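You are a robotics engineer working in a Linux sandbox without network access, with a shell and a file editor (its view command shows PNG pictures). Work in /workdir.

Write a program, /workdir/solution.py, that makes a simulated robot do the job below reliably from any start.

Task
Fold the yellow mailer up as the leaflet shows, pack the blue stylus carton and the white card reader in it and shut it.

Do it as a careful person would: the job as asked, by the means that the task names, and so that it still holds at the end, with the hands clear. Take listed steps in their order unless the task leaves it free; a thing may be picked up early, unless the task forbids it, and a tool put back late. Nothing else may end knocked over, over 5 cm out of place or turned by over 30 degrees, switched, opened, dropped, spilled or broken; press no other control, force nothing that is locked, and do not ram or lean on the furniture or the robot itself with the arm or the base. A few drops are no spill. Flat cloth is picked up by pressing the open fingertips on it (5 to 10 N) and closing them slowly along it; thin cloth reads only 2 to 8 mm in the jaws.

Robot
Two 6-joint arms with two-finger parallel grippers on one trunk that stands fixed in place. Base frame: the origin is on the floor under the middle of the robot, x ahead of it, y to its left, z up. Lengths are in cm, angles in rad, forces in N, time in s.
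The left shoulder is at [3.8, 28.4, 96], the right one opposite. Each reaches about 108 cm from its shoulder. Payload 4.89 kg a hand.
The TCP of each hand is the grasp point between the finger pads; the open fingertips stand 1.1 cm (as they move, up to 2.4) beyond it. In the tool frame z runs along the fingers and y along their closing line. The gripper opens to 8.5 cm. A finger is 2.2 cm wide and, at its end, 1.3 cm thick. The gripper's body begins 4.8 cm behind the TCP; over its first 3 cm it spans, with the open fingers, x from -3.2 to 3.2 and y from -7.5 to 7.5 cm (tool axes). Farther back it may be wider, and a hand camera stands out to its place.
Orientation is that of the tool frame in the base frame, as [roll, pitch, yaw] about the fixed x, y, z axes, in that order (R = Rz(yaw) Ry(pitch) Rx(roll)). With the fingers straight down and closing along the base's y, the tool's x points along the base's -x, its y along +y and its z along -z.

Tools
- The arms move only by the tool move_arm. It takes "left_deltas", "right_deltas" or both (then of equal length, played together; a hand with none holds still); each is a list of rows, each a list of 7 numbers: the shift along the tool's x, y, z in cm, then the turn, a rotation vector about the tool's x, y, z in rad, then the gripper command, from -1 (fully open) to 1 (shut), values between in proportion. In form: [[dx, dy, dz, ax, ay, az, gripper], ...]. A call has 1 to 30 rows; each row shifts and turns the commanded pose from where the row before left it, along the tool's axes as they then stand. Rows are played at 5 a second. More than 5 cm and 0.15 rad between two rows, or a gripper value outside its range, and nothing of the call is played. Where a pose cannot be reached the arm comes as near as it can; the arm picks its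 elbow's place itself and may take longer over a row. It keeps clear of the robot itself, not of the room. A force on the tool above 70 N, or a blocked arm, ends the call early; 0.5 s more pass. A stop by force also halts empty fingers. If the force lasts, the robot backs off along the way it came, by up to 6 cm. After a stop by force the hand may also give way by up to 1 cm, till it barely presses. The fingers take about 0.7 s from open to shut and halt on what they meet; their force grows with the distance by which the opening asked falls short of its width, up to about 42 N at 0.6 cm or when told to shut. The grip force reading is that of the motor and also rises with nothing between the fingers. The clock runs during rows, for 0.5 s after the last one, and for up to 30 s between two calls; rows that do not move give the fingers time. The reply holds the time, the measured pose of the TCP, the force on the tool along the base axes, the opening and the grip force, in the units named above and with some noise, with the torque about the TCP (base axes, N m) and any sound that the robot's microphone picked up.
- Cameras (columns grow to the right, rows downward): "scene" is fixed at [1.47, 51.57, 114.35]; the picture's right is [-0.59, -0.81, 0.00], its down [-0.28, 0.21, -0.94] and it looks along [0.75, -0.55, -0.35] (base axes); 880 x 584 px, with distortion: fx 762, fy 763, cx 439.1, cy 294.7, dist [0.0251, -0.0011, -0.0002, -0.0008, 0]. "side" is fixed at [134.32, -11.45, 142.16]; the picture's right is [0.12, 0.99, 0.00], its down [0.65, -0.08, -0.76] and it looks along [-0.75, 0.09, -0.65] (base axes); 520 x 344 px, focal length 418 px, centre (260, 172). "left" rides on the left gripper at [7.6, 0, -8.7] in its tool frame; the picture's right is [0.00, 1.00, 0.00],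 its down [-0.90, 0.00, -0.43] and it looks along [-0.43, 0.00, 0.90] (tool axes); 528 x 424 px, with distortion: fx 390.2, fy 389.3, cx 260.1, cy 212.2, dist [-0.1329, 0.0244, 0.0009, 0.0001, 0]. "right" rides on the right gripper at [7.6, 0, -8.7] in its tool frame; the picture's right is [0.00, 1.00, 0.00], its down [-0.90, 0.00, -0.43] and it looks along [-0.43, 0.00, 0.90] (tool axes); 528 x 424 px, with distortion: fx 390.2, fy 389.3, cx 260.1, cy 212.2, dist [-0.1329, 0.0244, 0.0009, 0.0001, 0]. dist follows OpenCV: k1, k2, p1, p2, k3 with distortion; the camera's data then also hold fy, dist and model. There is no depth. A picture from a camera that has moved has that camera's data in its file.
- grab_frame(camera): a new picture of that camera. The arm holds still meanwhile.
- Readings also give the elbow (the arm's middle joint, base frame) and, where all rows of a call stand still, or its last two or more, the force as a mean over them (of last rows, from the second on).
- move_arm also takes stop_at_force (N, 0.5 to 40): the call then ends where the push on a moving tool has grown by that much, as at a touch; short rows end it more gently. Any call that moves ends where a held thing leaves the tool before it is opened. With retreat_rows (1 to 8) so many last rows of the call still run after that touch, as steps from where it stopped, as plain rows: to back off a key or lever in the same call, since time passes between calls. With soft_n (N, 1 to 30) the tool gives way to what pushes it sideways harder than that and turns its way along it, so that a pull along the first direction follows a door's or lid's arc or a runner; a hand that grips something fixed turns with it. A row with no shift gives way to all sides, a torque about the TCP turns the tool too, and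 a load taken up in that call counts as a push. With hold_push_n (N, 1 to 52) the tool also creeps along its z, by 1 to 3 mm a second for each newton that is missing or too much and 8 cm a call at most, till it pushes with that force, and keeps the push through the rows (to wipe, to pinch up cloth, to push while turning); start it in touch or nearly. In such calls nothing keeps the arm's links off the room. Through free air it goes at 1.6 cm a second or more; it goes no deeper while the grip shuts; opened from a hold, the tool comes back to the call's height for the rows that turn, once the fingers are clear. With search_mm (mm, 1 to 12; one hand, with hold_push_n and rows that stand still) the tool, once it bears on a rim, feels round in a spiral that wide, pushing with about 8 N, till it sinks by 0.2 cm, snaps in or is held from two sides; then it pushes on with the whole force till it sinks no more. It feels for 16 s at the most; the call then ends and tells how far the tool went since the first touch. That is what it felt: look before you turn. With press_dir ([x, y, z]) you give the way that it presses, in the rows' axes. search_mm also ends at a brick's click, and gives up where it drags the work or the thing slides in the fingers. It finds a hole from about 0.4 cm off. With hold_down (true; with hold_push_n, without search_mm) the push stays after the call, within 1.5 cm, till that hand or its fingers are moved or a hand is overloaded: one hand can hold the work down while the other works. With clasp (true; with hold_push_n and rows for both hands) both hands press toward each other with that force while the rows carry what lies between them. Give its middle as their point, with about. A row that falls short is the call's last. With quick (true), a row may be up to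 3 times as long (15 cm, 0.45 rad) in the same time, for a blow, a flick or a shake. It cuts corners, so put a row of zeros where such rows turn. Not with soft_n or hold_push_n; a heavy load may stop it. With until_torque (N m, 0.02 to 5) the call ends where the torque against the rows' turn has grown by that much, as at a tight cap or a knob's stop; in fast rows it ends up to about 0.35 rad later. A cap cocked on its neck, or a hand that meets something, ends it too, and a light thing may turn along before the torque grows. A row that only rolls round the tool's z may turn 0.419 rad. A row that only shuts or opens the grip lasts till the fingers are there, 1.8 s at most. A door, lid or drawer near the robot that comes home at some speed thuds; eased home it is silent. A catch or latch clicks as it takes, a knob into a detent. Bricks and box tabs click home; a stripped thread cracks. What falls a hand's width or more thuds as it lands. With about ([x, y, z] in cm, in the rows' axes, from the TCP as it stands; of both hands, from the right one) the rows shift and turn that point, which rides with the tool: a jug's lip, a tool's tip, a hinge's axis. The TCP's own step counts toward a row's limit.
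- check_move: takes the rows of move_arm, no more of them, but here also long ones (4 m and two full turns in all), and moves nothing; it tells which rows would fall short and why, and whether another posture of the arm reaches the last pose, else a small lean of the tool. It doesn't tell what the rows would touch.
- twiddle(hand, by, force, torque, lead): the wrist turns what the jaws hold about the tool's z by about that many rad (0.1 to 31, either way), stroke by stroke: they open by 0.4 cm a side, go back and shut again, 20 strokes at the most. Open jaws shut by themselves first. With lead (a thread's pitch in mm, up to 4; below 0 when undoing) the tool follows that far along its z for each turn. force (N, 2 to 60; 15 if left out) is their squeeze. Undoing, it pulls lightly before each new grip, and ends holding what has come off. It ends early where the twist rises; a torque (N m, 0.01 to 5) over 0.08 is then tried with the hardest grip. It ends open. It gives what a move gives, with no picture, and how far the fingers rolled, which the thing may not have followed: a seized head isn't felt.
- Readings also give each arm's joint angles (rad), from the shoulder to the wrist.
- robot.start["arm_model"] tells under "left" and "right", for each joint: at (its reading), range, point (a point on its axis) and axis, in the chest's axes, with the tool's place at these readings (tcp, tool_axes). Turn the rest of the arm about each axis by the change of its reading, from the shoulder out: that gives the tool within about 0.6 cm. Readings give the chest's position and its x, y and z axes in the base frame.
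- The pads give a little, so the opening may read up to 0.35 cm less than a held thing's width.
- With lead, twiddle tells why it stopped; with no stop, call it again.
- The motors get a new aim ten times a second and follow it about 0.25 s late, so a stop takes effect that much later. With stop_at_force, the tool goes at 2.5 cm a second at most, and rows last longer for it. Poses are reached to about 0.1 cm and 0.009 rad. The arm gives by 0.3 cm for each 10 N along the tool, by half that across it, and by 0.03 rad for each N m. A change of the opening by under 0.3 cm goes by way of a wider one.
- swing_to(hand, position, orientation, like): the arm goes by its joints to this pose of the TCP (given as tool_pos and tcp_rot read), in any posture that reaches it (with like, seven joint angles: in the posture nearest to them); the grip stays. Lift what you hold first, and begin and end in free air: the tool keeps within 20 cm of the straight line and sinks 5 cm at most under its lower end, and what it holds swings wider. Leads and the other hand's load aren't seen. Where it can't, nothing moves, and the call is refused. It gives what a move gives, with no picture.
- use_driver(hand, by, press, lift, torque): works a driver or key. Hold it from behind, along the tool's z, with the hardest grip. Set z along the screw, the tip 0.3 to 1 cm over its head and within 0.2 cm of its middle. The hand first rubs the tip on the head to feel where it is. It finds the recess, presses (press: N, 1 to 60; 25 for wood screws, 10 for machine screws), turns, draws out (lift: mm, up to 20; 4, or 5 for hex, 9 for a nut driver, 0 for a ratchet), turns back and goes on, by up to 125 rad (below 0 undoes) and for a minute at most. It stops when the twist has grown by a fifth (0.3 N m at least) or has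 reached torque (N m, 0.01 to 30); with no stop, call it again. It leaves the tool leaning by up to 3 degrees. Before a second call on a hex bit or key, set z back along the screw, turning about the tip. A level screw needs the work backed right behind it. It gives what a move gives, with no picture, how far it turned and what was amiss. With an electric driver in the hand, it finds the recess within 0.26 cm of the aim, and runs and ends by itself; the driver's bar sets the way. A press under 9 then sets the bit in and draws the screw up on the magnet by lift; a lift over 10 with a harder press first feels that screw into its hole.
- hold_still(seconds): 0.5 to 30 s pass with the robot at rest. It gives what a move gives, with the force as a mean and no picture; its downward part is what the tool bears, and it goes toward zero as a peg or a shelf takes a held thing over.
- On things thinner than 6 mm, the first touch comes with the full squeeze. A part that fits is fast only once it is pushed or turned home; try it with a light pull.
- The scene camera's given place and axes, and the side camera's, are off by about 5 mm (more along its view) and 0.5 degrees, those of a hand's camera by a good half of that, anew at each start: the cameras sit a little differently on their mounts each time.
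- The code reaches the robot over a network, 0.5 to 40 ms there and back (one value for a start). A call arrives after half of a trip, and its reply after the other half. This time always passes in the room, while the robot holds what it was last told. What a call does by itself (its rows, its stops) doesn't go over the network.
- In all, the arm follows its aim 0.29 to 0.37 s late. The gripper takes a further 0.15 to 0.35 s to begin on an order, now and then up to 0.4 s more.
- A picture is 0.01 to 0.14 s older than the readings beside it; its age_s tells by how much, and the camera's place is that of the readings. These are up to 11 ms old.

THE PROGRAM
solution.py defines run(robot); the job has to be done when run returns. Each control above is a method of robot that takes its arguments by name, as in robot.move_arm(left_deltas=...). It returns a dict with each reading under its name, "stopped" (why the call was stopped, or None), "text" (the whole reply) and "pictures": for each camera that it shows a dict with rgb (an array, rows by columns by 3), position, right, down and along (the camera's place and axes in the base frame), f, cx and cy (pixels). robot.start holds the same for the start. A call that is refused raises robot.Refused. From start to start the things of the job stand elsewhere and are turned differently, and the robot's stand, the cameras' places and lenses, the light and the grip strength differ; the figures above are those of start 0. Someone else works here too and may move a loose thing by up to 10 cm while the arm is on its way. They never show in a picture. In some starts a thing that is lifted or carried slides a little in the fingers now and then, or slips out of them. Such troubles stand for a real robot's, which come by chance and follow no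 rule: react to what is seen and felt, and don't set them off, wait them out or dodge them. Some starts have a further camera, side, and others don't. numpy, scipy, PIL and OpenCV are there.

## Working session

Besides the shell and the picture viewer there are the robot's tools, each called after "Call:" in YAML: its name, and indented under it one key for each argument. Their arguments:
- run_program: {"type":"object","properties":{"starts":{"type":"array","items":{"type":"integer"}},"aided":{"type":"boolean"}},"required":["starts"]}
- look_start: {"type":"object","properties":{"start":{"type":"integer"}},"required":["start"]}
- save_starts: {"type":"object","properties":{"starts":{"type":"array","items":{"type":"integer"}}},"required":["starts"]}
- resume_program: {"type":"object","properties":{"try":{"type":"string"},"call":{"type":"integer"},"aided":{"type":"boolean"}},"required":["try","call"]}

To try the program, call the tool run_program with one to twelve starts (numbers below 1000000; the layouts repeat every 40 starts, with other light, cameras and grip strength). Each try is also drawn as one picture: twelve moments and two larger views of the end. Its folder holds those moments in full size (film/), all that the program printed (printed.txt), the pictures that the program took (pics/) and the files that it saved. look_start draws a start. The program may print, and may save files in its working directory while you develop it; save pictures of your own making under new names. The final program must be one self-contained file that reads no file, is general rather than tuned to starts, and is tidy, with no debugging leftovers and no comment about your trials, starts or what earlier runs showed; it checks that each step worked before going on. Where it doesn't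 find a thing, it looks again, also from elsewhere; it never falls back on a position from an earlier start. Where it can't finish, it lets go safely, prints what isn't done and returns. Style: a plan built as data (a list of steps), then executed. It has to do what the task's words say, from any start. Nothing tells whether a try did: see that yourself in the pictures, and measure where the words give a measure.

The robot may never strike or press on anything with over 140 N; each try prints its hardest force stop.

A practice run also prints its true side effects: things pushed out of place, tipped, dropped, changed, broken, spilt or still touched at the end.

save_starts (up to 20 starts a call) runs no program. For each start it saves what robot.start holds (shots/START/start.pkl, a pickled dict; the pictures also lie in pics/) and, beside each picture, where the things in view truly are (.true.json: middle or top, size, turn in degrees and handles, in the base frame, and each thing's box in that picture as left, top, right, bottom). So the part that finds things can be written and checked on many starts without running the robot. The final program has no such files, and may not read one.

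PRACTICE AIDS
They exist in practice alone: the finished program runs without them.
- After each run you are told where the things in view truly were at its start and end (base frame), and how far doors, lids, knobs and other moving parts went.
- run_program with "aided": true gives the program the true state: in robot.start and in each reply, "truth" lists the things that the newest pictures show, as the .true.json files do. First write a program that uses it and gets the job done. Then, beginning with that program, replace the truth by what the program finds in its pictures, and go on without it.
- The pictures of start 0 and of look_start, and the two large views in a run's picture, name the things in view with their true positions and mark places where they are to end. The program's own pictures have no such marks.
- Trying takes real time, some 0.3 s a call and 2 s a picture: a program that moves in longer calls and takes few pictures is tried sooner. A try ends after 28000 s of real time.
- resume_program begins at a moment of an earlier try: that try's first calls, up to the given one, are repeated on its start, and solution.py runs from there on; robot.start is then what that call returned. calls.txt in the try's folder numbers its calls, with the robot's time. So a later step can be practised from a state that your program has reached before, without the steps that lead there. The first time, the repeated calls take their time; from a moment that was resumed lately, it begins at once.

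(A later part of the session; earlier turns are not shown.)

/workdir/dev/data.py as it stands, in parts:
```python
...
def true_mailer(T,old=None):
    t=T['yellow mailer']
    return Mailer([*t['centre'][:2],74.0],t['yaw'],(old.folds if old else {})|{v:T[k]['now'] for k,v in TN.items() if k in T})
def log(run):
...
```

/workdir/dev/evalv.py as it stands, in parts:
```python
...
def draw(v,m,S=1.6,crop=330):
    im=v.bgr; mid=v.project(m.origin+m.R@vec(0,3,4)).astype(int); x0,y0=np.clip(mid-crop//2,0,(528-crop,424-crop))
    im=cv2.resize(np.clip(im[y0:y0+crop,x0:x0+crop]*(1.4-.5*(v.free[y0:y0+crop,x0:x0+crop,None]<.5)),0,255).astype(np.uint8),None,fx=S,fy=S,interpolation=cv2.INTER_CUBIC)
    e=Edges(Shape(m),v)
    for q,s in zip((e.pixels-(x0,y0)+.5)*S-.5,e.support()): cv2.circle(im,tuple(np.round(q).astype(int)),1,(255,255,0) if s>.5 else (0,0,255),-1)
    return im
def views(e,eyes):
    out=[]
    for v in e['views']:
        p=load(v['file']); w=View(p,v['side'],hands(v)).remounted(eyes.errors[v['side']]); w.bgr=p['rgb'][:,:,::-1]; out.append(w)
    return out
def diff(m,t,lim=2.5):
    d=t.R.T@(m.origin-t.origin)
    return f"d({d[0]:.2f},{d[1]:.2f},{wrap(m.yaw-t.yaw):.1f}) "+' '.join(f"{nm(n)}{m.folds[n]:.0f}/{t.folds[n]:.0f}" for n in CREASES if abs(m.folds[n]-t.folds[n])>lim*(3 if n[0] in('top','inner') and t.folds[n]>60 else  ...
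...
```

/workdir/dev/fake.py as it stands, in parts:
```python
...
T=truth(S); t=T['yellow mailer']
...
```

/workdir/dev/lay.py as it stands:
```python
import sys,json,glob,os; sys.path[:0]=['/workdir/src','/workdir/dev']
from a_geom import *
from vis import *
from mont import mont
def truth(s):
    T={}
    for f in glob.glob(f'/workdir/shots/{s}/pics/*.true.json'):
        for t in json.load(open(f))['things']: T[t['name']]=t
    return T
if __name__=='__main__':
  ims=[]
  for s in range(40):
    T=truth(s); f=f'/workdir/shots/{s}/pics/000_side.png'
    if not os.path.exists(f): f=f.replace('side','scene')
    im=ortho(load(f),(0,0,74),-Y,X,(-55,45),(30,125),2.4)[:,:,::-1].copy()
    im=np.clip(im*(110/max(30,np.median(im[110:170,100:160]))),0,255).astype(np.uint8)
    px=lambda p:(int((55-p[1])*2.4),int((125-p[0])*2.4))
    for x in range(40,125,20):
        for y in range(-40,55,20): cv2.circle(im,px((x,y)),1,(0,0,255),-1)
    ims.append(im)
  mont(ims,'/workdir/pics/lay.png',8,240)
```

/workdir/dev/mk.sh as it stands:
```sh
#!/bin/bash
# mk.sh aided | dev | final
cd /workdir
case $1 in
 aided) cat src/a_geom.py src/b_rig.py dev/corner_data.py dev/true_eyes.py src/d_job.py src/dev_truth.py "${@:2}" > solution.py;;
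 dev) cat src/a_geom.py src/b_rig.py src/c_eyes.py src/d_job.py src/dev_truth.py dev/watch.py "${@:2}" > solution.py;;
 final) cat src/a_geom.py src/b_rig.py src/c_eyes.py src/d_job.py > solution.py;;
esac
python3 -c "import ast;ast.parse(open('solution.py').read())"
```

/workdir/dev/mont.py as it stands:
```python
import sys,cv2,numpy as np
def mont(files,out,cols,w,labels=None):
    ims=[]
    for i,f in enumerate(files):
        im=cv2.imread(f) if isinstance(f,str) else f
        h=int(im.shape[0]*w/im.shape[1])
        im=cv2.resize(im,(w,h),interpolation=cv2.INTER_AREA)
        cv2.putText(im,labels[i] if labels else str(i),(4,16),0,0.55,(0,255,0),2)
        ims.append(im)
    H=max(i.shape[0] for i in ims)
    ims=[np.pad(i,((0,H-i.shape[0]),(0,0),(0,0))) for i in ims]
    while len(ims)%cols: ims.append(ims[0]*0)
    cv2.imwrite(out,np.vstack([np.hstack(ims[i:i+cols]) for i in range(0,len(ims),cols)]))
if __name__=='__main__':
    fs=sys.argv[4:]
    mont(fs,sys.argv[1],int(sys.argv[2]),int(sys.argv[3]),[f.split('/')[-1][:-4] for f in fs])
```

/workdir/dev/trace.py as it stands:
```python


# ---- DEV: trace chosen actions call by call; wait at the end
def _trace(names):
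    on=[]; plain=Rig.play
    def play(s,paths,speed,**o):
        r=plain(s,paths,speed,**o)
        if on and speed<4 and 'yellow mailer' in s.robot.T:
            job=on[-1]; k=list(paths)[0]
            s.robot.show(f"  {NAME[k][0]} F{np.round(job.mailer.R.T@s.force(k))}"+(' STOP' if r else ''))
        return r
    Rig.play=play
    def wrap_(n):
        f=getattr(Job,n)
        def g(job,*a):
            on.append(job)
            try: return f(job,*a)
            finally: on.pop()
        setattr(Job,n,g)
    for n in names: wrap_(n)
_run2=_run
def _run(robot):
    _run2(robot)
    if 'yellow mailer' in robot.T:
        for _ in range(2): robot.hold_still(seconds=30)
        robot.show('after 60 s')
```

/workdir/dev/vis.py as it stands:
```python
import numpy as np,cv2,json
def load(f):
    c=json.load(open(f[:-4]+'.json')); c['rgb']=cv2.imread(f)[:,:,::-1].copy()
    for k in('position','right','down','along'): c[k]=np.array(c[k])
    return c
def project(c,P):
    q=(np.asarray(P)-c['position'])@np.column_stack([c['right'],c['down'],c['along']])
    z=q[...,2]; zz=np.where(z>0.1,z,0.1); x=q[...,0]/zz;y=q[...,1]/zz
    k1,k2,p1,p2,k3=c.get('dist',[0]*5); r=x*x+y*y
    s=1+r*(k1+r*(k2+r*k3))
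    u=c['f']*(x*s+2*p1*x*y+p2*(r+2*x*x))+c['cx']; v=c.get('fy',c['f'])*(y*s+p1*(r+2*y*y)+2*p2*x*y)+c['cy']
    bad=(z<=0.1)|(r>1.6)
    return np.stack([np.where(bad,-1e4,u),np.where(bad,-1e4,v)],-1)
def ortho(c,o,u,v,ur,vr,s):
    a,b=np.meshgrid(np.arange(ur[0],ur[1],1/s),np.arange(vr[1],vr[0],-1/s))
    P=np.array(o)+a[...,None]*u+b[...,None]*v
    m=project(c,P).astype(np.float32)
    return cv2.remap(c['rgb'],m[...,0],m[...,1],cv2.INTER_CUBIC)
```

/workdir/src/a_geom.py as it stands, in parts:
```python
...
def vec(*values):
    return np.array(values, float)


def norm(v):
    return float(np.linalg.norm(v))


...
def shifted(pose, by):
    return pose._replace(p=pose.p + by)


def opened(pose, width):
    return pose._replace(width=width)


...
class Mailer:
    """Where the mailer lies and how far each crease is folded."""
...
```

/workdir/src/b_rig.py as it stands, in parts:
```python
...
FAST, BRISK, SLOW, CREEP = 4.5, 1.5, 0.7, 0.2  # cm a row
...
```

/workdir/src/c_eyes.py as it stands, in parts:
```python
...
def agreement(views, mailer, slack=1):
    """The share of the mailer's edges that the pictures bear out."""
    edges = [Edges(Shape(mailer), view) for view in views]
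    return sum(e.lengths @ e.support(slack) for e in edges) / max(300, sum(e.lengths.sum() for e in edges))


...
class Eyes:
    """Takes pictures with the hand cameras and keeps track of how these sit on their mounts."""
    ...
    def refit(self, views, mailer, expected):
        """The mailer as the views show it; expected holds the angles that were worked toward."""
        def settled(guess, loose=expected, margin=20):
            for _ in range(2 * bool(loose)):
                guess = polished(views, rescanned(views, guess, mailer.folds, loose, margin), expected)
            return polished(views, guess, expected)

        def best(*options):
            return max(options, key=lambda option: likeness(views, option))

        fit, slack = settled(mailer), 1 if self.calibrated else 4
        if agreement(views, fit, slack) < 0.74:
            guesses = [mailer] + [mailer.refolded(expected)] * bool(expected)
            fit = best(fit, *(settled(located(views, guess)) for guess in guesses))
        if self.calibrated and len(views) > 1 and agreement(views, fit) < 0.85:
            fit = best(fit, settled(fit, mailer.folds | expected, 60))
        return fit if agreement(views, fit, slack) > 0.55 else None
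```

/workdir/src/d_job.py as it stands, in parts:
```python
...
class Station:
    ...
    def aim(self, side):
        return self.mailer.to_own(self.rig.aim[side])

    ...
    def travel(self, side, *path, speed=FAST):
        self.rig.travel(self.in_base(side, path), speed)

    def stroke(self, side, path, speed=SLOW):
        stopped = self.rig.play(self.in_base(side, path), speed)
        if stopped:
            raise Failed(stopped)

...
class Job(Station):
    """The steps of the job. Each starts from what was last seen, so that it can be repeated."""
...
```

```bash
cd /workdir/dev && cat > evalr.py <<'E'
"""evalr.py RUN[,RUN] [from to] : replay logged refits; print those that differ from the truth"""
from evalv import *
lo,hi=(int(sys.argv[2]),int(sys.argv[3])) if len(sys.argv)>3 else (0,9999)
for run in sys.argv[1].split(','):
    L=log(run); eyes=Eyes(None); print(run); ims=[]; lb=[]
    for e in L:
        if e['kind']!='refit' or not lo<=e['n']<=hi or not any(e['errors'][1]): continue
        eyes.errors=e['errors']; eyes.calibrated=True; vs=views(e,eyes); t0=time.time(); b=Mailer(*e['before'])
        m=eyes.refit(vs,b,e['expected']); dt=time.time()-t0
        if 'yellow mailer' not in e['T']: t=m
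        else: t=true_mailer(e['T'])
        if m is None: print(e['n'],'LOST'); continue
        d=diff(m,t,5); a=agreement(vs,m)
        if len(d.split())>1 or a<.87 or hi<9999 or norm(m.origin[:2]-t.origin[:2])>.3: print(e['n'],len(vs),f'a{a:.2f} {dt:.0f}s',d)
        if hi<9999: ims+=[draw(v,m) for v in vs]; lb+=[str(e['n'])]*len(vs)
    if ims: mont(ims[:8],'/tmp/m.png',min(4,len(ims)),400,lb)
E
(OMP_NUM_THREADS=1 python3 evalr.py 040_start43,038_start43 > /tmp/a.txt 2>&1 &  OMP_NUM_THREADS=1 python3 evalr.py 038_start41,038_start42,040_start44 > /tmp/b.txt 2>&1; wait); cat /tmp/a.txt /tmp/b.txt | cut -c1-150
```

```text
040_start43
165 2 a0.87 4s d(-0.01,0.05,0.0) wingL0/18
170 1 a0.85 0s d(-0.05,-0.01,-0.2) wingL0/18
180 2 a0.88 3s d(0.01,-0.02,-0.0) wingL0/18
185 1 a0.89 0s d(-0.06,-0.01,-0.2) wingL0/18
192 1 a0.87 1s d(-0.15,0.05,0.2) wingL0/18
198 1 a0.87 1s d(-0.03,0.03,0.1) wingL0/18
220 2 a0.90 23s d(0.00,0.02,-0.4) topL36/27
225 1 a0.55 1s d(-0.15,0.48,2.7) back78/66 beL71/82 topL38/27 wingL0/56
232 1 a0.71 3s d(-0.05,0.05,0.3) beL71/82 topL38/27 wingL0/9
253 2 a0.83 21s d(0.01,0.14,0.1) lid-1/6 outerL37/14 topL137/27 innerL109/88
258 1 a0.58 1s d(-2.03,0.14,0.4) back76/64 lid-1/6 outerL32/14 topL66/27 innerL110/88 wingL0/27
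263 2 a0.91 12s d(0.01,0.04,0.1) lid0/6 topL39/27
268 1 a0.84 0s d(0.02,0.08,0.3) lid-1/6 outerL-3/14 topL88/27 wingL0/27
275 1 a0.80 1s d(-0.08,0.10,-0.6) back91/86 lid-1/7 outerL-3/12 topL88/27 wingL0/27
296 2 a0.89 20s d(-0.08,0.04,0.1) lid-1/7 topL49/27 innerL70/93
038_start43
199 2 a0.89 4s d(0.03,0.14,-0.3) feL83/89 beL83/89
204 1 a0.89 0s d(-0.03,0.10,0.0) beL82/90
210 1 a0.89 1s d(-0.05,0.14,-0.1) beL82/90
236 2 a0.87 4s d(-0.07,0.13,0.3) beL83/89 feR84/89
250 1 a0.87 0s d(-0.04,0.12,0.1) beL83/89 beR107/89
267 2 a0.88 0s d(-0.03,0.14,-0.1) beL83/89 beR107/89
281 1 a0.91 0s d(-0.00,0.13,-0.3) beL83/89 beR107/89
291 2 a0.88 0s d(-0.06,0.14,-0.1) beL83/89 beR107/89
295 1 a0.90 0s d(-0.00,0.10,0.1) beL83/89 beR107/89
312 2 a0.88 4s d(0.02,0.17,-0.1) beL83/89 beR108/89
316 1 a0.89 0s d(0.06,0.14,-0.2) beL83/89 beR108/89
329 2 a0.89 3s d(0.04,0.14,-0.1) beL83/89 beR108/89
334 1 a0.87 0s d(-0.18,0.22,0.2) beL83/89 beR108/89
348 2 a0.88 2s d(0.01,0.07,0.3) beL83/89 beR108/89
353 1 a0.85 0s d(-0.21,0.14,0.5) beL83/89 beR109/89
366 2 a0.94 3s d(-0.03,0.16,-0.0) tuck116/95 beL84/90 beR109/89
038_start41
64 1 a0.87 0s d(0.07,-0.07,0.1) 
90 1 a0.95 0s d(0.02,0.03,0.3) tuck40/33
246 1 a0.90 0s d(0.06,0.01,-0.5) beR106/89
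263 2 a0.89 0s d(0.05,0.01,0.1) beR106/89
276 1 a0.92 0s d(0.07,-0.01,0.1) beR106/89
286 2 a0.89 0s d(0.05,0.01,0.2) beR107/89
290 1 a0.91 0s d(0.07,0.01,0.3) beR107/89
307 2 a0.87 3s d(-0.08,0.04,-0.0) feR84/89 beR106/89 wingR0/7
311 1 a0.87 0s d(0.00,-0.04,-0.7) feR84/89 beR106/89
324 2 a0.88 2s d(-0.07,0.09,-0.5) lid-7/-1 feR84/89 beR106/89 wingR0/6
329 1 a0.87 0s d(-0.14,0.15,-0.6) lid-7/-1 feR84/89 beR106/89 wingR0/6
343 2 a0.87 2s d(0.01,0.00,-0.5) feR84/89 beR106/89
348 1 a0.86 0s d(-0.12,0.08,0.2) feR84/89 beR106/89
362 2 a0.87 2s d(-0.04,0.09,0.0) feR84/89 beR107/89
367 1 a0.85 0s d(-0.11,0.16,-0.0) feR84/89 beR107/89
380 2 a0.96 2s d(-0.05,0.05,-0.1) feR84/89 beR107/89
038_start42
239 2 a0.86 4s d(-0.11,0.03,0.3) 
246 1 a0.86 0s d(-0.09,0.02,0.3) 
290 1 a0.86 0s d(-0.10,0.03,0.6) 
311 1 a0.87 0s d(0.02,0.04,0.6) 
329 1 a0.86 0s d(-0.11,0.10,0.7) 
343 2 a0.86 2s d(-0.13,0.10,0.7) lid-5/0
348 1 a0.85 0s d(-0.19,0.11,0.4) lid-5/0
362 2 a0.87 2s d(-0.14,0.10,0.3) lid-6/-1
367 1 a0.84 0s d(-0.26,0.14,0.3) lid-6/-1
380 1 a0.85 0s d(-0.14,0.10,0.1) 
040_start44
```

```bash
cd /workdir && sed -i 's/agreement(views, fit) < 0.85/agreement(views, fit) < 0.84/' src/c_eyes.py && cat > dev/x1.py <<'E'
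_trace(['shut','press_lid','centre_carton'])
_MODE=[]
_run3=_run
def _run(robot):
    c=robot.T['yellow mailer']['centre'][:2]; _MODE.append(min(_WHO,key=lambda k:norm(np.subtract(_WHO[k],c)))); print('mode',_MODE); _run3(robot)
_off=carton_offset
def carton_offset(*a):
    o=_off(*a); return o and o+.8*(_MODE[0]=='offset')
_lock=Job.lock
def _lock2(s,side):
    if _MODE[0]!='nolock' or side in _MODE: return _lock(s,side)
    _MODE.append(side); s.stroke(side,[opened(s.aim(side),3)]*3); s.travel(side,shifted(s.aim(side),vec(0,-2,8)),speed=BRISK)
Job.lock=_lock2
E
cat > dev/who.py <<'E'
import sys; sys.path[:0]=['/workdir/dev','/workdir/src']
from lay import truth
print('_WHO=',{a.split(':')[1]:truth(int(a.split(':')[0])%40)['yellow mailer']['centre'][:2] for a in sys.argv[1:]})
E
python3 dev/who.py 44:offset 45:nolock 43:plain | tee -a dev/x1.py; cd dev;  OMP_NUM_THREADS=1 python3 fake.py 4 39.3 15.4 v 2>&1 | tail -22; cd ..; dev/mk.sh dev dev/trace.py dev/x1.py
```

```text
_WHO= {'offset': [77.4, 1.7], 'nolock': [63.9, 6.0], 'plain': [67.2, 19.0]}
   slid [58.99 15.5  74.  ] -87.3
lay the blank square t=35 calls=13 pics=11
take its measure t=70 calls=25 pics=21
      pry/stroke 276 hands (np.float64(1.4363540153377474), 'box', 'cam')
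raise the front wall t=122 calls=46 pics=25
      swing_back_up 328 -1 hits lid pad- -0.2
raise the back wall t=226 calls=83 pics=30
turn the right ears in t=272 calls=100 pics=33
turn the left ears in t=317 calls=117 pics=36
roll the left wall over its ears t=397 calls=145 pics=41
roll the right wall over its ears t=460 calls=168 pics=45
      release 634 1 hits lid outer- -0.5
      release 634 1 hits tuck outer- -0.5
pack the stylus carton t=524 calls=196 pics=55
pack the card reader t=553 calls=208 pics=60
      fold_wing 733 -1 hits wingL link+ -0.5
fold the tuck flap and the left wing t=600 calls=226 pics=63
      fold_wing 733 1 hits wingR link- -0.5
fold the right wing t=633 calls=241 pics=66
tuck the lid in t=668 calls=255 pics=69
The mailer is folded, packed and shut.
GAPS raise_back 353 left leaflet 3.3; turn_ear 379 left leaflet 3.1; turn_ear 380 left leaflet 3.3; roll 435 left sideb 3.6; roll 436 left sideb 3.4; roll 437 left sideb 3.9; drag 561 right stretch 3.9; drag 562 right stretch 4.0; drag 565 right stretch 4.0; grasp 589 right stretch 2.3; grasp 590 right stretch 3.6; grasp 592 right stretch 3.7; pick_up 615 right stretch 3.6
```

Call:
run_program:
  starts: [44,45,43]
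  aided: true

```text
start 44: the program ran to its end; ended at 1044 s after 389 calls; force stops 0; side effects: none; picture: runs/041_start44/film.png
truly, at the start (base frame, cm): yellow mailer middle [77.4, 1.7, 74.1], turned -63.0 degrees; blue stylus carton middle [101.6, -16.5, 74.8], turned -175.0 degrees; yellow mailer inside top [77.7, 1.9, 74.3], turned -63.0 degrees; white card reader middle [91.7, -24.2, 74.8], turned 4.0 degrees; yellow mailer left inner wall middle [69.1, 17.8, 74.1], turned to -0.0 degrees (shut 90.0, open 0.0); yellow mailer left wall top middle [70.5, 15.0, 74.1], turned to -0.0 degrees (shut 90.0, open 0.0); yellow mailer left outer wall middle [72.0, 12.1, 74.1], turned to -0.0 degrees (shut 90.0, open 0.0); yellow mailer left back ear middle [79.5, 14.8, 74.1], turned to 0.0 degrees (shut 90.0, open 0.0); yellow mailer left front ear middle [65.4, 7.6, 74.1], turned to -0.0 degrees (shut 90.0, open 0.0); yellow mailer left lid wing middle [87.1, 17.7, 74.1], turned to 0.0 degrees (shut 90.0, open 0.0); yellow mailer back wall middle [84.6, 5.4, 74.1], turned to -0.0 degrees (shut 90.0, open 0.0); yellow mailer front wall middle [70.3, -2.0, 74.1], turned to 0.0 degrees (shut 90.0, open 0.0); yellow mailer lid middle [91.6, 9.0, 74.1], turned to -0.0 degrees (shut 90.0, open 0.0); leaflet middle [102.3, 31.0, 87.3], turned -41.0 degrees; magnifying glass middle [66.5, -56.6, 82.9], turned -131.0 degrees; yellow mailer right front ear middle [75.3, -11.5, 74.1], turned to -0.0 degrees (shut 90.0, open 0.0)
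truly, at the end (base frame, cm): yellow mailer middle [56.2, 13.9, 74.1], turned -93.0 degrees; blue stylus carton middle [54.7, 13.7, 75.1], turned -93.0 degrees; yellow mailer inside top [56.6, 13.8, 74.3], turned -93.0 degrees; white card reader middle [58.7, 13.8, 75.1], turned 87.0 degrees; yellow mailer tuck flap middle [56.3, 13.9, 90.3], turned to 60.8 degrees (shut 90.0, open 0.0); yellow mailer right lid wing middle [57.5, 6.2, 84.3], turned to 92.0 degrees (shut 90.0, open 0.0); yellow mailer left lid wing middle [58.4, 21.4, 84.3], turned to 93.0 degrees (shut 90.0, open 0.0); yellow mailer right wall top middle [55.8, 5.4, 80.0], turned to 82.8 degrees (shut 90.0, open 0.0); yellow mailer lid middle [60.0, 13.7, 84.8], turned to 13.0 degrees (shut 90.0, open 0.0); yellow mailer left wall top middle [56.7, 22.4, 80.0], turned to 83.0 degrees (shut 90.0, open 0.0); yellow mailer right front ear middle [52.6, 5.5, 77.1], turned to 89.4 degrees (shut 90.0, open 0.0); yellow mailer right inner wall middle [55.8, 5.7, 77.2], turned to 96.5 degrees (shut 90.0, open 0.0); yellow mailer right outer wall middle [55.7, 5.0, 77.1], turned to 89.6 degrees (shut 90.0, open 0.0); yellow mailer left front ear middle [53.5, 22.5, 77.1], turned to 89.4 degrees (shut 90.0, open 0.0); yellow mailer right back ear middle [58.6, 5.2, 76.9], turned to 89.5 degrees (shut 90.0, open 0.0); yellow mailer left outer wall middle [56.7, 22.7, 77.1], turned to 89.6 degrees (shut 90.0, open 0.0)
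truly, parts that move: yellow mailer left inner wall turns from 90 (shut) to 0 (open) degrees: -0 at the start, -0 to 130.2 on the way, 96.2 at the end; yellow mailer left wall top turns from 90 (shut) to 0 (open) degrees: -0 at the start, -0.3 to 85.7 on the way, 83 at the end; yellow mailer left outer wall turns from 90 (shut) to 0 (open) degrees: -0 at the start, -0.1 to 90.5 on the way, 89.6 at the end; yellow mailer left back ear turns from 90 (shut) to 0 (open) degrees: 0 at the start, -21.6 to 155.1 on the way, 89.5 at the end; yellow mailer left front ear turns from 90 (shut) to 0 (open) degrees: -0 at the start, -60.2 to 159 on the way, 89.4 at the end; yellow mailer left lid wing turns from 90 (shut) to 0 (open) degrees: 0 at the start, 0 to 140.1 on the way, 93 at the end; yellow mailer back wall turns from 90 (shut) to 0 (open) degrees: -0 at the start, -0 to 147.2 on the way, 91.3 at the end; yellow mailer front wall turns from 90 (shut) to 0 (open) degrees: 0 at the start, 0 to 155.6 on the way, 84.5 at the end
 and 0.07 rad)
#366 t853  lid=13 tuck=61 @ 56.2 13.9 74.1 -93.0 0
   eye#366 2 a0.63 d(0.03,0.11,0.00,179.5) back81/91 lid45/13 tuck76/61
   ! 367 left hand OOR: row 10 (row 10: the arm would meet the other arm; short by 1.5 cm and 0.122 rad)
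   ! 367 right hand OOR: row 10 (row 10: the arm would meet the other arm; short by 0.7 cm and 0.052 rad)
   ! 368 left hand OOR: row 1 (row 1: the arm would meet the other arm; short by 1.4 cm and 0.07 rad)
   ! 368 right hand OOR: row 1 (row 1: the arm would meet the other arm; short by 1.3 cm and 0.07 rad)
   ! 368 stops so far: 1
   ! 368 stopped in row 1 (left hand): the arm was blocked (hand on the other arm); the commanded pose is now the measured one
tuck the lid in: stopped in row 1 (left hand): the arm was blocked (hand on the other arm); the commanded pose is now the measured one
   eye#373 2 a0.63 d(0.05,0.09,0.00,179.5)
   ! 374 left hand OOR: row 10 (row 10: the arm would meet the other arm; short by 1.4 cm and 0.105 rad)
   ! 374 right hand OOR: row 10 (row 10: the arm would meet the other arm; short by 0.7 cm and 0.052 rad)
   ! 375 left hand OOR: row 1 (row 1: the arm would meet the other arm; short by 1.4 cm and 0.07 rad)
   ! 375 right hand OOR: row 1 (row 1: the arm would meet the other arm; short by 1.3 cm and 0.07 rad)
   ! 375 stops so far: 2
   ! 375 stopped in row 1 (left hand): the arm was blocked (hand on the other arm); the commanded pose is now the measured one
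tuck the lid in: stopped in row 1 (left hand): the arm was blocked (hand on the other arm); the commanded pose is now the measured one
   eye#380 2 a0.64 d(-0.02,0.13,0.00,179.6) lid42/13
   ! 381 left hand OOR: row 10 (row 10: the arm would meet the other arm; short by 1.3 cm and 0.105 rad)
   ! 381 right hand OOR: row 10 (row 10: the arm would meet the other arm; short by 0.8 cm and 0.07 rad)
   ! 382 left hand OOR: row 1 (row 1: the arm would meet the other arm; short by 1.4 cm and 0.07 rad)
   ! 382 right hand OOR: row 1 (row 1: the arm would meet the other arm; short by 1.3 cm and 0.07 rad)
   ! 382 stops so far: 3
   ! 382 stopped in row 1 (left hand): the arm was blocked (hand on the other arm); the commanded pose is now the measured one
tuck the lid in: stopped in row 1 (left hand): the arm was blocked (hand on the other arm); the commanded pose is now the measured one
   eye#387 2 a0.64 d(0.01,0.10,0.00,179.5) feR118/89
Stopped: still not right after 4 tries. Not done: tuck the lid in; press it home.
#389 t1044 after 60 s

start 45: the program ran to its end; ended at 915 s after 375 calls; force stops 0; side effects: none; picture: runs/041_start45/film.png
truly, at the start (base frame, cm): yellow mailer middle [63.9, 6.0, 74.1], turned -26.0 degrees; blue stylus carton middle [102.6, -7.3, 74.8], turned -114.0 degrees; yellow mailer inside top [64.1, 6.3, 74.3], turned -26.0 degrees; white card reader middle [87.1, 9.8, 74.8], turned -92.0 degrees; yellow mailer left lid wing middle [62.1, 24.6, 74.1], turned to 0.0 degrees (shut 90.0, open 0.0); yellow mailer left back ear middle [57.7, 17.8, 74.1], turned to 0.0 degrees (shut 90.0, open 0.0); magnifying glass middle [66.5, -56.6, 82.9], turned -131.0 degrees; yellow mailer lid middle [70.9, 20.3, 74.1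], turned to -0.0 degrees (shut 90.0, open 0.0); yellow mailer left inner wall middle [47.6, 14.0, 74.1], turned to -0.0 degrees (shut 90.0, open 0.0); yellow mailer tuck flap middle [74.2, 27.0, 74.1], turned to -0.0 degrees (shut 90.0, open 0.0); yellow mailer left wall top middle [50.4, 12.6, 74.1], turned to -0.0 degrees (shut 90.0, open 0.0); yellow mailer left outer wall middle [53.3, 11.1, 74.1], turned to -0.0 degrees (shut 90.0, open 0.0); yellow mailer back wall middle [67.5, 13.2, 74.1], turned to -0.0 degrees (shut 90.0, open 0.0); paperback middle [89.5, -59.8, 90.9], turned -135.0 degrees; book middle [89.2, -63.5, 93.7], turned -135.0 degrees; yellow mailer right front ear middle [70.0, -5.9, 74.1], turned to -0.0 degrees (shut 90.0, open 0.0)
truly, at the end (base frame, cm): yellow mailer middle [60.2, 15.3, 74.1], turned -91.0 degrees; blue stylus carton middle [102.2, -7.6, 74.8], turned -113.0 degrees; yellow mailer inside top [60.6, 15.3, 74.3], turned -91.0 degrees; white card reader middle [86.8, -12.1, 74.8], turned -92.0 degrees; yellow mailer tuck flap middle [64.9, 15.2, 92.3], turned to 17.6 degrees (shut 90.0, open 0.0); yellow mailer right lid wing middle [65.6, 5.4, 85.0], turned to 0.1 degrees (shut 90.0, open 0.0); yellow mailer left lid wing middle [66.0, 25.0, 85.0], turned to -1.2 degrees (shut 90.0, open 0.0); yellow mailer right wall top middle [60.1, 6.8, 79.9], turned to 93.4 degrees (shut 90.0, open 0.0); yellow mailer left wall top middle [60.4, 23.8, 80.0], turned to 82.2 degrees (shut 90.0, open 0.0); yellow mailer right front ear middle [57.0, 6.8, 77.0], turned to 89.4 degrees (shut 90.0, open 0.0); yellow mailer left front ear middle [57.3, 23.8, 77.0], turned to 89.4 degrees (shut 90.0, open 0.0); yellow mailer lid middle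 [65.8, 15.2, 84.9], turned to 5.8 degrees (shut 90.0, open 0.0); yellow mailer right outer wall middle [60.1, 6.4, 77.1], turned to 89.5 degrees (shut 90.0, open 0.0); yellow mailer right inner wall middle [60.1, 7.1, 77.1], turned to 85.9 degrees (shut 90.0, open 0.0); yellow mailer left outer wall middle [60.4, 24.1, 77.1], turned to 89.5 degrees (shut 90.0, open 0.0); yellow mailer left inner wall middle [60.4, 23.4, 77.2], turned to 97.0 degrees (shut 90.0, open 0.0)
truly, parts that move: yellow mailer left lid wing turns from 90 (shut) to 0 (open) degrees: 0 at the start, -1.4 to 0.3 on the way, -1.2 at the end; yellow mailer left back ear turns from 90 (shut) to 0 (open) degrees: 0 at the start, -23.5 to 160.1 on the way, 89.4 at the end; yellow mailer lid turns from 90 (shut) to 0 (open) degrees: -0 at the start, -0.1 to 6.4 on the way, 5.8 at the end; yellow mailer left inner wall turns from 90 (shut) to 0 (open) degrees: -0 at the start, -0 to 138.5 on the way, 97 at the end; yellow mailer tuck flap turns from 90 (shut) to 0 (open) degrees: -0 at the start, -2.2 to 84.1 on the way, 17.6 at the end; yellow mailer left wall top turns from 90 (shut) to 0 (open) degrees: -0 at the start, -0.2 to 86.2 on the way, 82.2 at the end; yellow mailer left outer wall turns from 90 (shut) to 0 (open) degrees: -0 at the start, -0 to 90.5 on the way, 89.5 at the end; yellow mailer back wall turns from 90 (shut) to 0 (open) degrees: -0 at the start, -0.1 to 147.8 on the way, 85.1 at the end
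mode ['nolock']
    stylus [102.6  -7.3  75.7] -114.0
    card r [87.1  9.8 75.6] -92.0
#8 t11   @ 63.9 6.0 74.1 -26.0 0
corner [38.77 14.85]
#15 t26   @ 61.6 10.4 74.2 -27.0 0
    card r [ 86.8 -12.1  75.6] -92.0
#33 t66   @ 59.5 15.3 74.2 -91.0 0
#68 t134  front=31 @ 60.1 15.3 74.1 -91.0 0
#82 t168  front=87 feL=-34 feR=-34
#87 t180  front=84
#93 t199  tuck=32 @ 59.8 15.3 74.1 -91.0 0
#109 t241  back=59 tuck=17
#126 t290  back=84 beL=-10 beR=-10 @ 59.5 15.3 74.2 -90.0 0
#146 t344  front=79 back=73 feR=83 beR=80
#166 t398  front=75 back=69 feL=81 beL=84
#178 t431  front=88 back=85
#184 t447  innerL=24 @ 59.8 15.1 74.1 -90.0 0
#198 t485  front=84 outerL=51 topL=22 innerL=74
   eye#198 2 a0.92 d(0.02,0.04,-0.02,-0.2) topL32/22
#210 t518  front=88 lid=6 feL=84 outerL=50
   eye#210 1 a0.94 d(-0.00,0.08,-0.02,-0.5) lid-1/6
   ! 216 heard: click
#224 t553  feL=89 beL=89 outerL=90 topL=85 innerL=94
#235 t582  innerR=29 @ 60.1 15.5 74.1 -91.0 0
#250 t622  beR=82 outerR=51 topR=20 innerR=75
   eye#250 2 a0.91 d(0.04,0.10,-0.02,-0.0) topR30/20
#255 t636  innerL=97
   ! 261 heard: click
#277 t689  topL=82 feR=89 beR=89 outerR=90 topR=93 innerR=86
pack the stylus carton: the stylus carton is out of reach
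pack the stylus carton: the stylus carton is out of reach
pack the stylus carton: the stylus carton is out of reach
pack the stylus carton: the stylus carton is out of reach
Stopped: still not right after 4 tries. Not done: pack the stylus carton; pack the card reader; fold the tuck flap and the left wing; fold the right wing; tuck the lid in; press it home.
#375 t915 after 60 s

start 43: the program ran to its end; ended at 1021 s after 369 calls; force stops 0; side effects: none; picture: runs/041_start43/film.png
truly, at the start (base frame, cm): yellow mailer middle [67.2, 19.0, 74.1], turned -148.0 degrees; blue stylus carton middle [94.3, 2.3, 74.8], turned -19.0 degrees; yellow mailer inside top [67.4, 18.6, 74.3], turned -148.0 degrees; white card reader middle [89.8, -6.5, 74.8], turned 111.0 degrees; yellow mailer front wall middle [62.9, 25.8, 74.1], turned to 0.0 degrees (shut 90.0, open 0.0); yellow mailer right lid wing middle [67.2, 0.2, 74.1], turned to 0.0 degrees (shut 90.0, open 0.0); yellow mailer left front ear middle [72.1, 31.3, 74.1], turned to -0.0 degrees (shut 90.0, open 0.0); yellow mailer right back ear middle [62.2, 6.6, 74.1], turned to 0.0 degrees (shut 90.0, open 0.0); yellow mailer right front ear middle [53.9, 20.1, 74.1], turned to -0.0 degrees (shut 90.0, open 0.0); yellow mailer right inner wall middle [51.7, 9.4, 74.1], turned to -0.0 degrees (shut 90.0, open 0.0); yellow mailer right wall top middle [54.4, 11.1, 74.1], turned to -0.0 degrees (shut 90.0, open 0.0); yellow mailer left outer wall middle [77.2, 25.1, 74.1], turned to -0.0 degrees (shut 90.0, open 0.0); yellow mailer right outer wall middle [57.2, 12.8, 74.1], turned to -0.0 degrees (shut 90.0, open 0.0); yellow mailer tuck flap middle [79.5, -1.0, 74.1], turned to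 -0.0 degrees (shut 90.0, open 0.0); yellow mailer left wall top middle [79.9, 26.8, 74.1], turned to -0.0 degrees (shut 90.0, open 0.0); yellow mailer lid middle [75.5, 5.4, 74.1], turned to -0.0 degrees (shut 90.0, open 0.0)
truly, at the end (base frame, cm): yellow mailer middle [56.2, 15.8, 74.1], turned -96.0 degrees; blue stylus carton middle [54.3, 15.7, 75.1], turned 84.0 degrees; yellow mailer inside top [56.6, 15.8, 74.3], turned -96.0 degrees; white card reader middle [58.6, 15.7, 75.1], turned 87.0 degrees; yellow mailer tuck flap middle [56.5, 15.8, 90.4], turned to 58.8 degrees (shut 90.0, open 0.0); yellow mailer right lid wing middle [57.2, 7.9, 84.4], turned to 88.1 degrees (shut 90.0, open 0.0); yellow mailer left lid wing middle [58.9, 23.3, 84.4], turned to 88.1 degrees (shut 90.0, open 0.0); yellow mailer right wall top middle [55.2, 7.3, 80.0], turned to 87.9 degrees (shut 90.0, open 0.0); yellow mailer left wall top middle [57.1, 24.3, 80.0], turned to 83.0 degrees (shut 90.0, open 0.0); yellow mailer lid middle [60.1, 15.4, 84.8], turned to 11.7 degrees (shut 90.0, open 0.0); yellow mailer right front ear middle [52.1, 7.7, 77.1], turned to 89.4 degrees (shut 90.0, open 0.0); yellow mailer left front ear middle [53.9, 24.6, 77.1], turned to 89.4 degrees (shut 90.0, open 0.0); yellow mailer right outer wall middle [55.2, 7.0, 77.1], turned to 89.5 degrees (shut 90.0, open 0.0); yellow mailer right inner wall middle [55.3, 7.7, 77.2], turned to 91.4 degrees (shut 90.0, open 0.0); yellow mailer left outer wall middle [57.2, 24.6, 77.1], turned to 89.6 degrees (shut 90.0, open 0.0); yellow mailer left inner wall middle [57.1, 23.9, 77.2], turned to 96.3 degrees (shut 90.0, open 0.0)
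truly, parts that move: yellow mailer front wall turns from 90 (shut) to 0 (open) degrees: 0 at the start, 0 to 157.8 on the way, 84.1 at the end; yellow mailer right lid wing turns from 90 (shut) to 0 (open) degrees: 0 at the start, -0.5 to 147.9 on the way, 88.1 at the end; yellow mailer left front ear turns from 90 (shut) to 0 (open) degrees: -0 at the start, -66.9 to 156.4 on the way, 89.4 at the end; yellow mailer right back ear turns from 90 (shut) to 0 (open) degrees: 0 at the start, -23.5 to 155.5 on the way, 89.5 at the end; yellow mailer right front ear turns from 90 (shut) to 0 (open) degrees: -0 at the start, -66.9 to 149.8 on the way, 89.4 at the end; yellow mailer right inner wall turns from 90 (shut) to 0 (open) degrees: -0 at the start, -0 to 137.3 on the way, 91.4 at the end; yellow mailer right wall top turns from 90 (shut) to 0 (open) degrees: -0 at the start, -0.2 to 91.3 on the way, 87.9 at the end; yellow mailer left outer wall turns from 90 (shut) to 0 (open) degrees: -0 at the start, -0 to 90.5 on the way, 89.6 at the end
t835  lid=12 tuck=59 @ 56.2 15.8 74.1 -96.0 0
   eye#346 2 a0.70 d(-0.16,0.09,-0.01,179.3) back82/91 lid43/12 tuck69/59 wingL119/88 beR116/90 wingR113/88
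   ! 347 left hand OOR: row 10 (row 10: the arm would meet the other arm; short by 1.2 cm and 0.105 rad)
   ! 347 right hand OOR: row 10 (row 10: the arm would meet the other arm; short by 0.9 cm and 0.07 rad)
   ! 348 left hand OOR: row 1 (row 1: the arm would meet the other arm; short by 1.3 cm and 0.07 rad)
   ! 348 right hand OOR: row 1 (row 1: the arm would meet the other arm; short by 1.3 cm and 0.07 rad)
   ! 348 stops so far: 1
   ! 348 stopped in row 1 (left hand): the arm was blocked (hand on the other arm); the commanded pose is now the measured one
tuck the lid in: stopped in row 1 (left hand): the arm was blocked (hand on the other arm); the commanded pose is now the measured one
   eye#353 2 a0.70 d(-0.15,0.09,-0.01,179.3)
   ! 354 left hand OOR: row 10 (row 10: the arm would meet the other arm; short by 1.1 cm and 0.087 rad)
   ! 354 right hand OOR: row 10 (row 10: the arm would meet the other arm; short by 0.9 cm and 0.07 rad)
   ! 355 left hand OOR: row 1 (row 1: the arm would meet the other arm; short by 1.3 cm and 0.07 rad)
   ! 355 right hand OOR: row 1 (row 1: the arm would meet the other arm; short by 1.3 cm and 0.07 rad)
   ! 355 stops so far: 2
   ! 355 stopped in row 1 (left hand): the arm was blocked (hand on the other arm); the commanded pose is now the measured one
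tuck the lid in: stopped in row 1 (left hand): the arm was blocked (hand on the other arm); the commanded pose is now the measured one
   eye#360 2 a0.70 d(-0.17,0.06,-0.01,179.3)
   ! 361 left hand OOR: row 10 (row 10: the arm would meet the other arm; short by 1.2 cm and 0.087 rad)
   ! 361 right hand OOR: row 10 (row 10: the arm would meet the other arm; short by 0.9 cm and 0.07 rad)
   ! 362 left hand OOR: row 1 (row 1: the arm would meet the other arm; short by 1.3 cm and 0.07 rad)
   ! 362 right hand OOR: row 1 (row 1: the arm would meet the other arm; short by 1.4 cm and 0.07 rad)
   ! 362 stops so far: 3
   ! 362 stopped in row 1 (left hand): the arm was blocked (hand on the other arm); the commanded pose is now the measured one
tuck the lid in: stopped in row 1 (left hand): the arm was blocked (hand on the other arm); the commanded pose is now the measured one
   eye#367 2 a0.71 d(-0.19,0.06,-0.01,179.5)
Stopped: still not right after 4 tries. Not done: tuck the lid in; press it home.
#369 t1021 after 60 s
```

```bash
cd /workdir/runs; awk '/outerR=90/{f=1} f' 041_start44/printed.txt | grep -v "would meet" | head -52 | cut -c1-150; echo ======; awk '/outerR=90/{f=1} f' 041_start43/printed.txt | grep -v "would meet" | head -30 | cut -c1-150
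```

```text
#221 t542  topL=83 feR=89 beR=89 outerR=90 topR=85 innerR=94
   eye#221 2 a0.90 d(-0.06,0.04,0.00,0.5) feR84/89
    stylus [ 88.5 -14.5  75.7] -175.0
    offset 0.0 true [0.18 0.01 1.98] 0
    stylus [59.5 15.3 76. ] -84.0 own [ 0.13 -0.72  2.  ]
    stylus [58.6 15.2 76. ] -84.0 own [ 0.13 -1.62  2.  ]
    card r [62.5 15.8 75.9] 96.0 own [-0.06  2.32  1.9 ]
#289 t690  tuck=61 wingL=89
#298 t708   @ 60.3 15.6 74.1 -83.0 0
#315 t748  wingL=93
#334 t788  tuck=59 topR=83 innerR=96 wingR=87
#353 t825  back=86 wingR=92
#355 t831   l F[ 1. -1.  0.] 
#356 t832   l F[-1. -1.  6.] 
#357 t833   l F[-0. -3. 27.] 
#360 t843   r F[-0. 11.  3.] STOP back=91 lid=29 tuck=65
tuck the lid in: a wing has caught on a side wall
   ! 362 right hand OOR: row 1 (row 1: the arm can't take that pose from this posture; short by 0.0 cm and 0.07 rad)
#366 t853  lid=13 tuck=61 @ 56.2 13.9 74.1 -93.0 0
   eye#366 2 a0.63 d(0.03,0.11,0.00,179.5) back81/91 lid45/13 tuck76/61
   ! 368 stops so far: 1
   ! 368 stopped in row 1 (left hand): the arm was blocked (hand on the other arm); the commanded pose is now the measured one
tuck the lid in: stopped in row 1 (left hand): the arm was blocked (hand on the other arm); the commanded pose is now the measured one
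   eye#373 2 a0.63 d(0.05,0.09,0.00,179.5)
   ! 375 stops so far: 2
   ! 375 stopped in row 1 (left hand): the arm was blocked (hand on the other arm); the commanded pose is now the measured one
tuck the lid in: stopped in row 1 (left hand): the arm was blocked (hand on the other arm); the commanded pose is now the measured one
   eye#380 2 a0.64 d(-0.02,0.13,0.00,179.6) lid42/13
   ! 382 stops so far: 3
   ! 382 stopped in row 1 (left hand): the arm was blocked (hand on the other arm); the commanded pose is now the measured one
tuck the lid in: stopped in row 1 (left hand): the arm was blocked (hand on the other arm); the commanded pose is now the measured one
   eye#387 2 a0.64 d(0.01,0.10,0.00,179.5) feR118/89
Stopped: still not right after 4 tries. Not done: tuck the lid in; press it home.
#389 t1044 after 60 s 
======
```

```bash
cd /workdir/runs; tail -62 041_start43/printed.txt | grep -v "would meet" | head -22 | cut -c1-150; cd ../dev; python3 - <<'E'
from data import *
L=log('041_start45'); fs=[]
for e in L:
    if e['kind']=='find' and e['n']>277:
        t=e['T']['blue stylus carton']; fs.append(e['views'][0]['file']); print(e['n'],t['centre'],t['yaw'],np.round(e['around'],1),end=' | ')
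mont(fs[:2]+[v['file'] for e in log('041_start44') if e['kind']=='refit' and 350<e['n']<367 for v in e['views']][-4:],'/tmp/m.png',3,480)
E
cd ../runs; d(){ awk -v a=$2 -v b=$3 '$1>=a&&$1<=b{printf "%s:%.1f%s ",$1,$2-p,($4=="grab_frame"?"g":"")} {p=$2}' $1/calls.txt; echo; }; echo; d 041_start45 277 302; d 041_start44 353 366;  d 038_start43 348 366
```

```text
#79 t172  front=87 feL=-32 feR=-32
#84 t186  front=85
#90 t205  tuck=32 @ 59.0 16.5 74.1 -90.0 0
#106 t246  back=59 tuck=16
#123 t296  back=84 beL=-10 beR=-10
#143 t350  front=78 back=72 feR=80 beR=81
#163 t405  front=75 feL=82 beL=80
#175 t438  front=87 back=85
#181 t455  innerL=28
   ! 190 heard: click
#198 t504  front=84 back=83 feL=89 beL=89 outerL=90 topL=84 innerL=95
   eye#198 2 a0.89 d(-0.06,0.07,-0.01,-0.2) feL82/89 beL82/89
#203 t517   @ 59.1 16.1 74.1 -90.0 0
#209 t533  innerR=29
   ! 218 heard: click
#238 t602  feR=89 beR=89 outerR=89 topR=90 innerR=89
   eye#238 2 a0.86 d(-0.07,0.15,-0.01,0.4) feR83/89
    stylus [ 89.1 -17.   75.7] -21.0
    offset 0.15 true [0.22 0.06 2.36] 0
    stylus [58.7 16.  76. ] 90.0 own [ 0.1 -0.6  2. ]
    stylus [57.8 15.9 76. ] 90.0 own [ 0.2 -1.5  2. ]
    card r [86.1 -8.5 75.6] 111.0
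279 [102.6, -7.3, 74.8] -114.0 [102.5  -7.6  75.7] | 285 [102.4, -7.4, 74.8] -114.0 [102.8  -7.1  75.7] | 291 [102.4, -7.4, 74.8] -114.0 [102.7  -7.1  75.7] | 297 [102.4, -7.3, 74.8] -114.0 [102.6  -7.2  75.7] | 303 [102.4, -7.3, 74.8] -114.0 [102.6  -7.1  75.7] | 309 [102.3, -7.3, 74.8] -114.0 [102.6  -7.1  75.7] | 315 [102.3, -7.4, 74.8] -114.0 [102.6  -7.1  75.7] | 321 [102.4, -7.4, 74.8] -114.0 [102.6  -7.2  75.7] | 327 [102.4, -7.4, 74.8] -114.0 [102.7  -7.2  75.7] | 333 [102.5, -7.4, 74.8] -114.0 [102.7  -7.2  75.7] | 339 [102.5, -7.5, 74.8] -113.0 [102.8  -7.1  75.7] | 345 [102.5, -7.6, 74.8] -113.0 [102.7  -7.3  75.7] | 351 [102.5, -7.6, 74.8] -113.0 [102.8  -7.4  75.7] | 357 [102.4, -7.6, 74.8] -113.0 [102.7  -7.4  75.7] | 363 [102.3, -7.6, 74.8] -113.0 [102.7  -7.5  75.7] | 369 [102.2, -7.6, 74.8] -113.0 [102.6  -7.4  75.7] | 
277:0.0g 278:7.7 279:0.0g 280:3.0 281:1.9 282:1.3 283:1.8 284:1.9 285:0.0g 286:2.9 287:2.0 288:1.3 289:1.8 290:1.9 291:0.0g 292:3.0 293:2.0 294:1.3 295:1.8 296:1.9 297:0.0g 298:3.3 299:3.1 300:0.0g 301:0.0g 302:3.3 
353:0.0g 354:4.3 355:1.2 356:1.2 357:1.5 358:0.0g 359:4.0 360:5.4 361:3.3 362:2.8 363:2.5 364:1.6 365:0.0g 366:0.1g 
348:0.0g 349:5.6 350:1.4 351:1.2 352:1.5 353:0.1g 354:3.3 355:5.3 356:7.6 357:1.5 358:3.1 359:2.1 360:2.5 361:1.1 362:1.5 363:1.5 364:2.3 365:0.0g 366:0.1g 
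```

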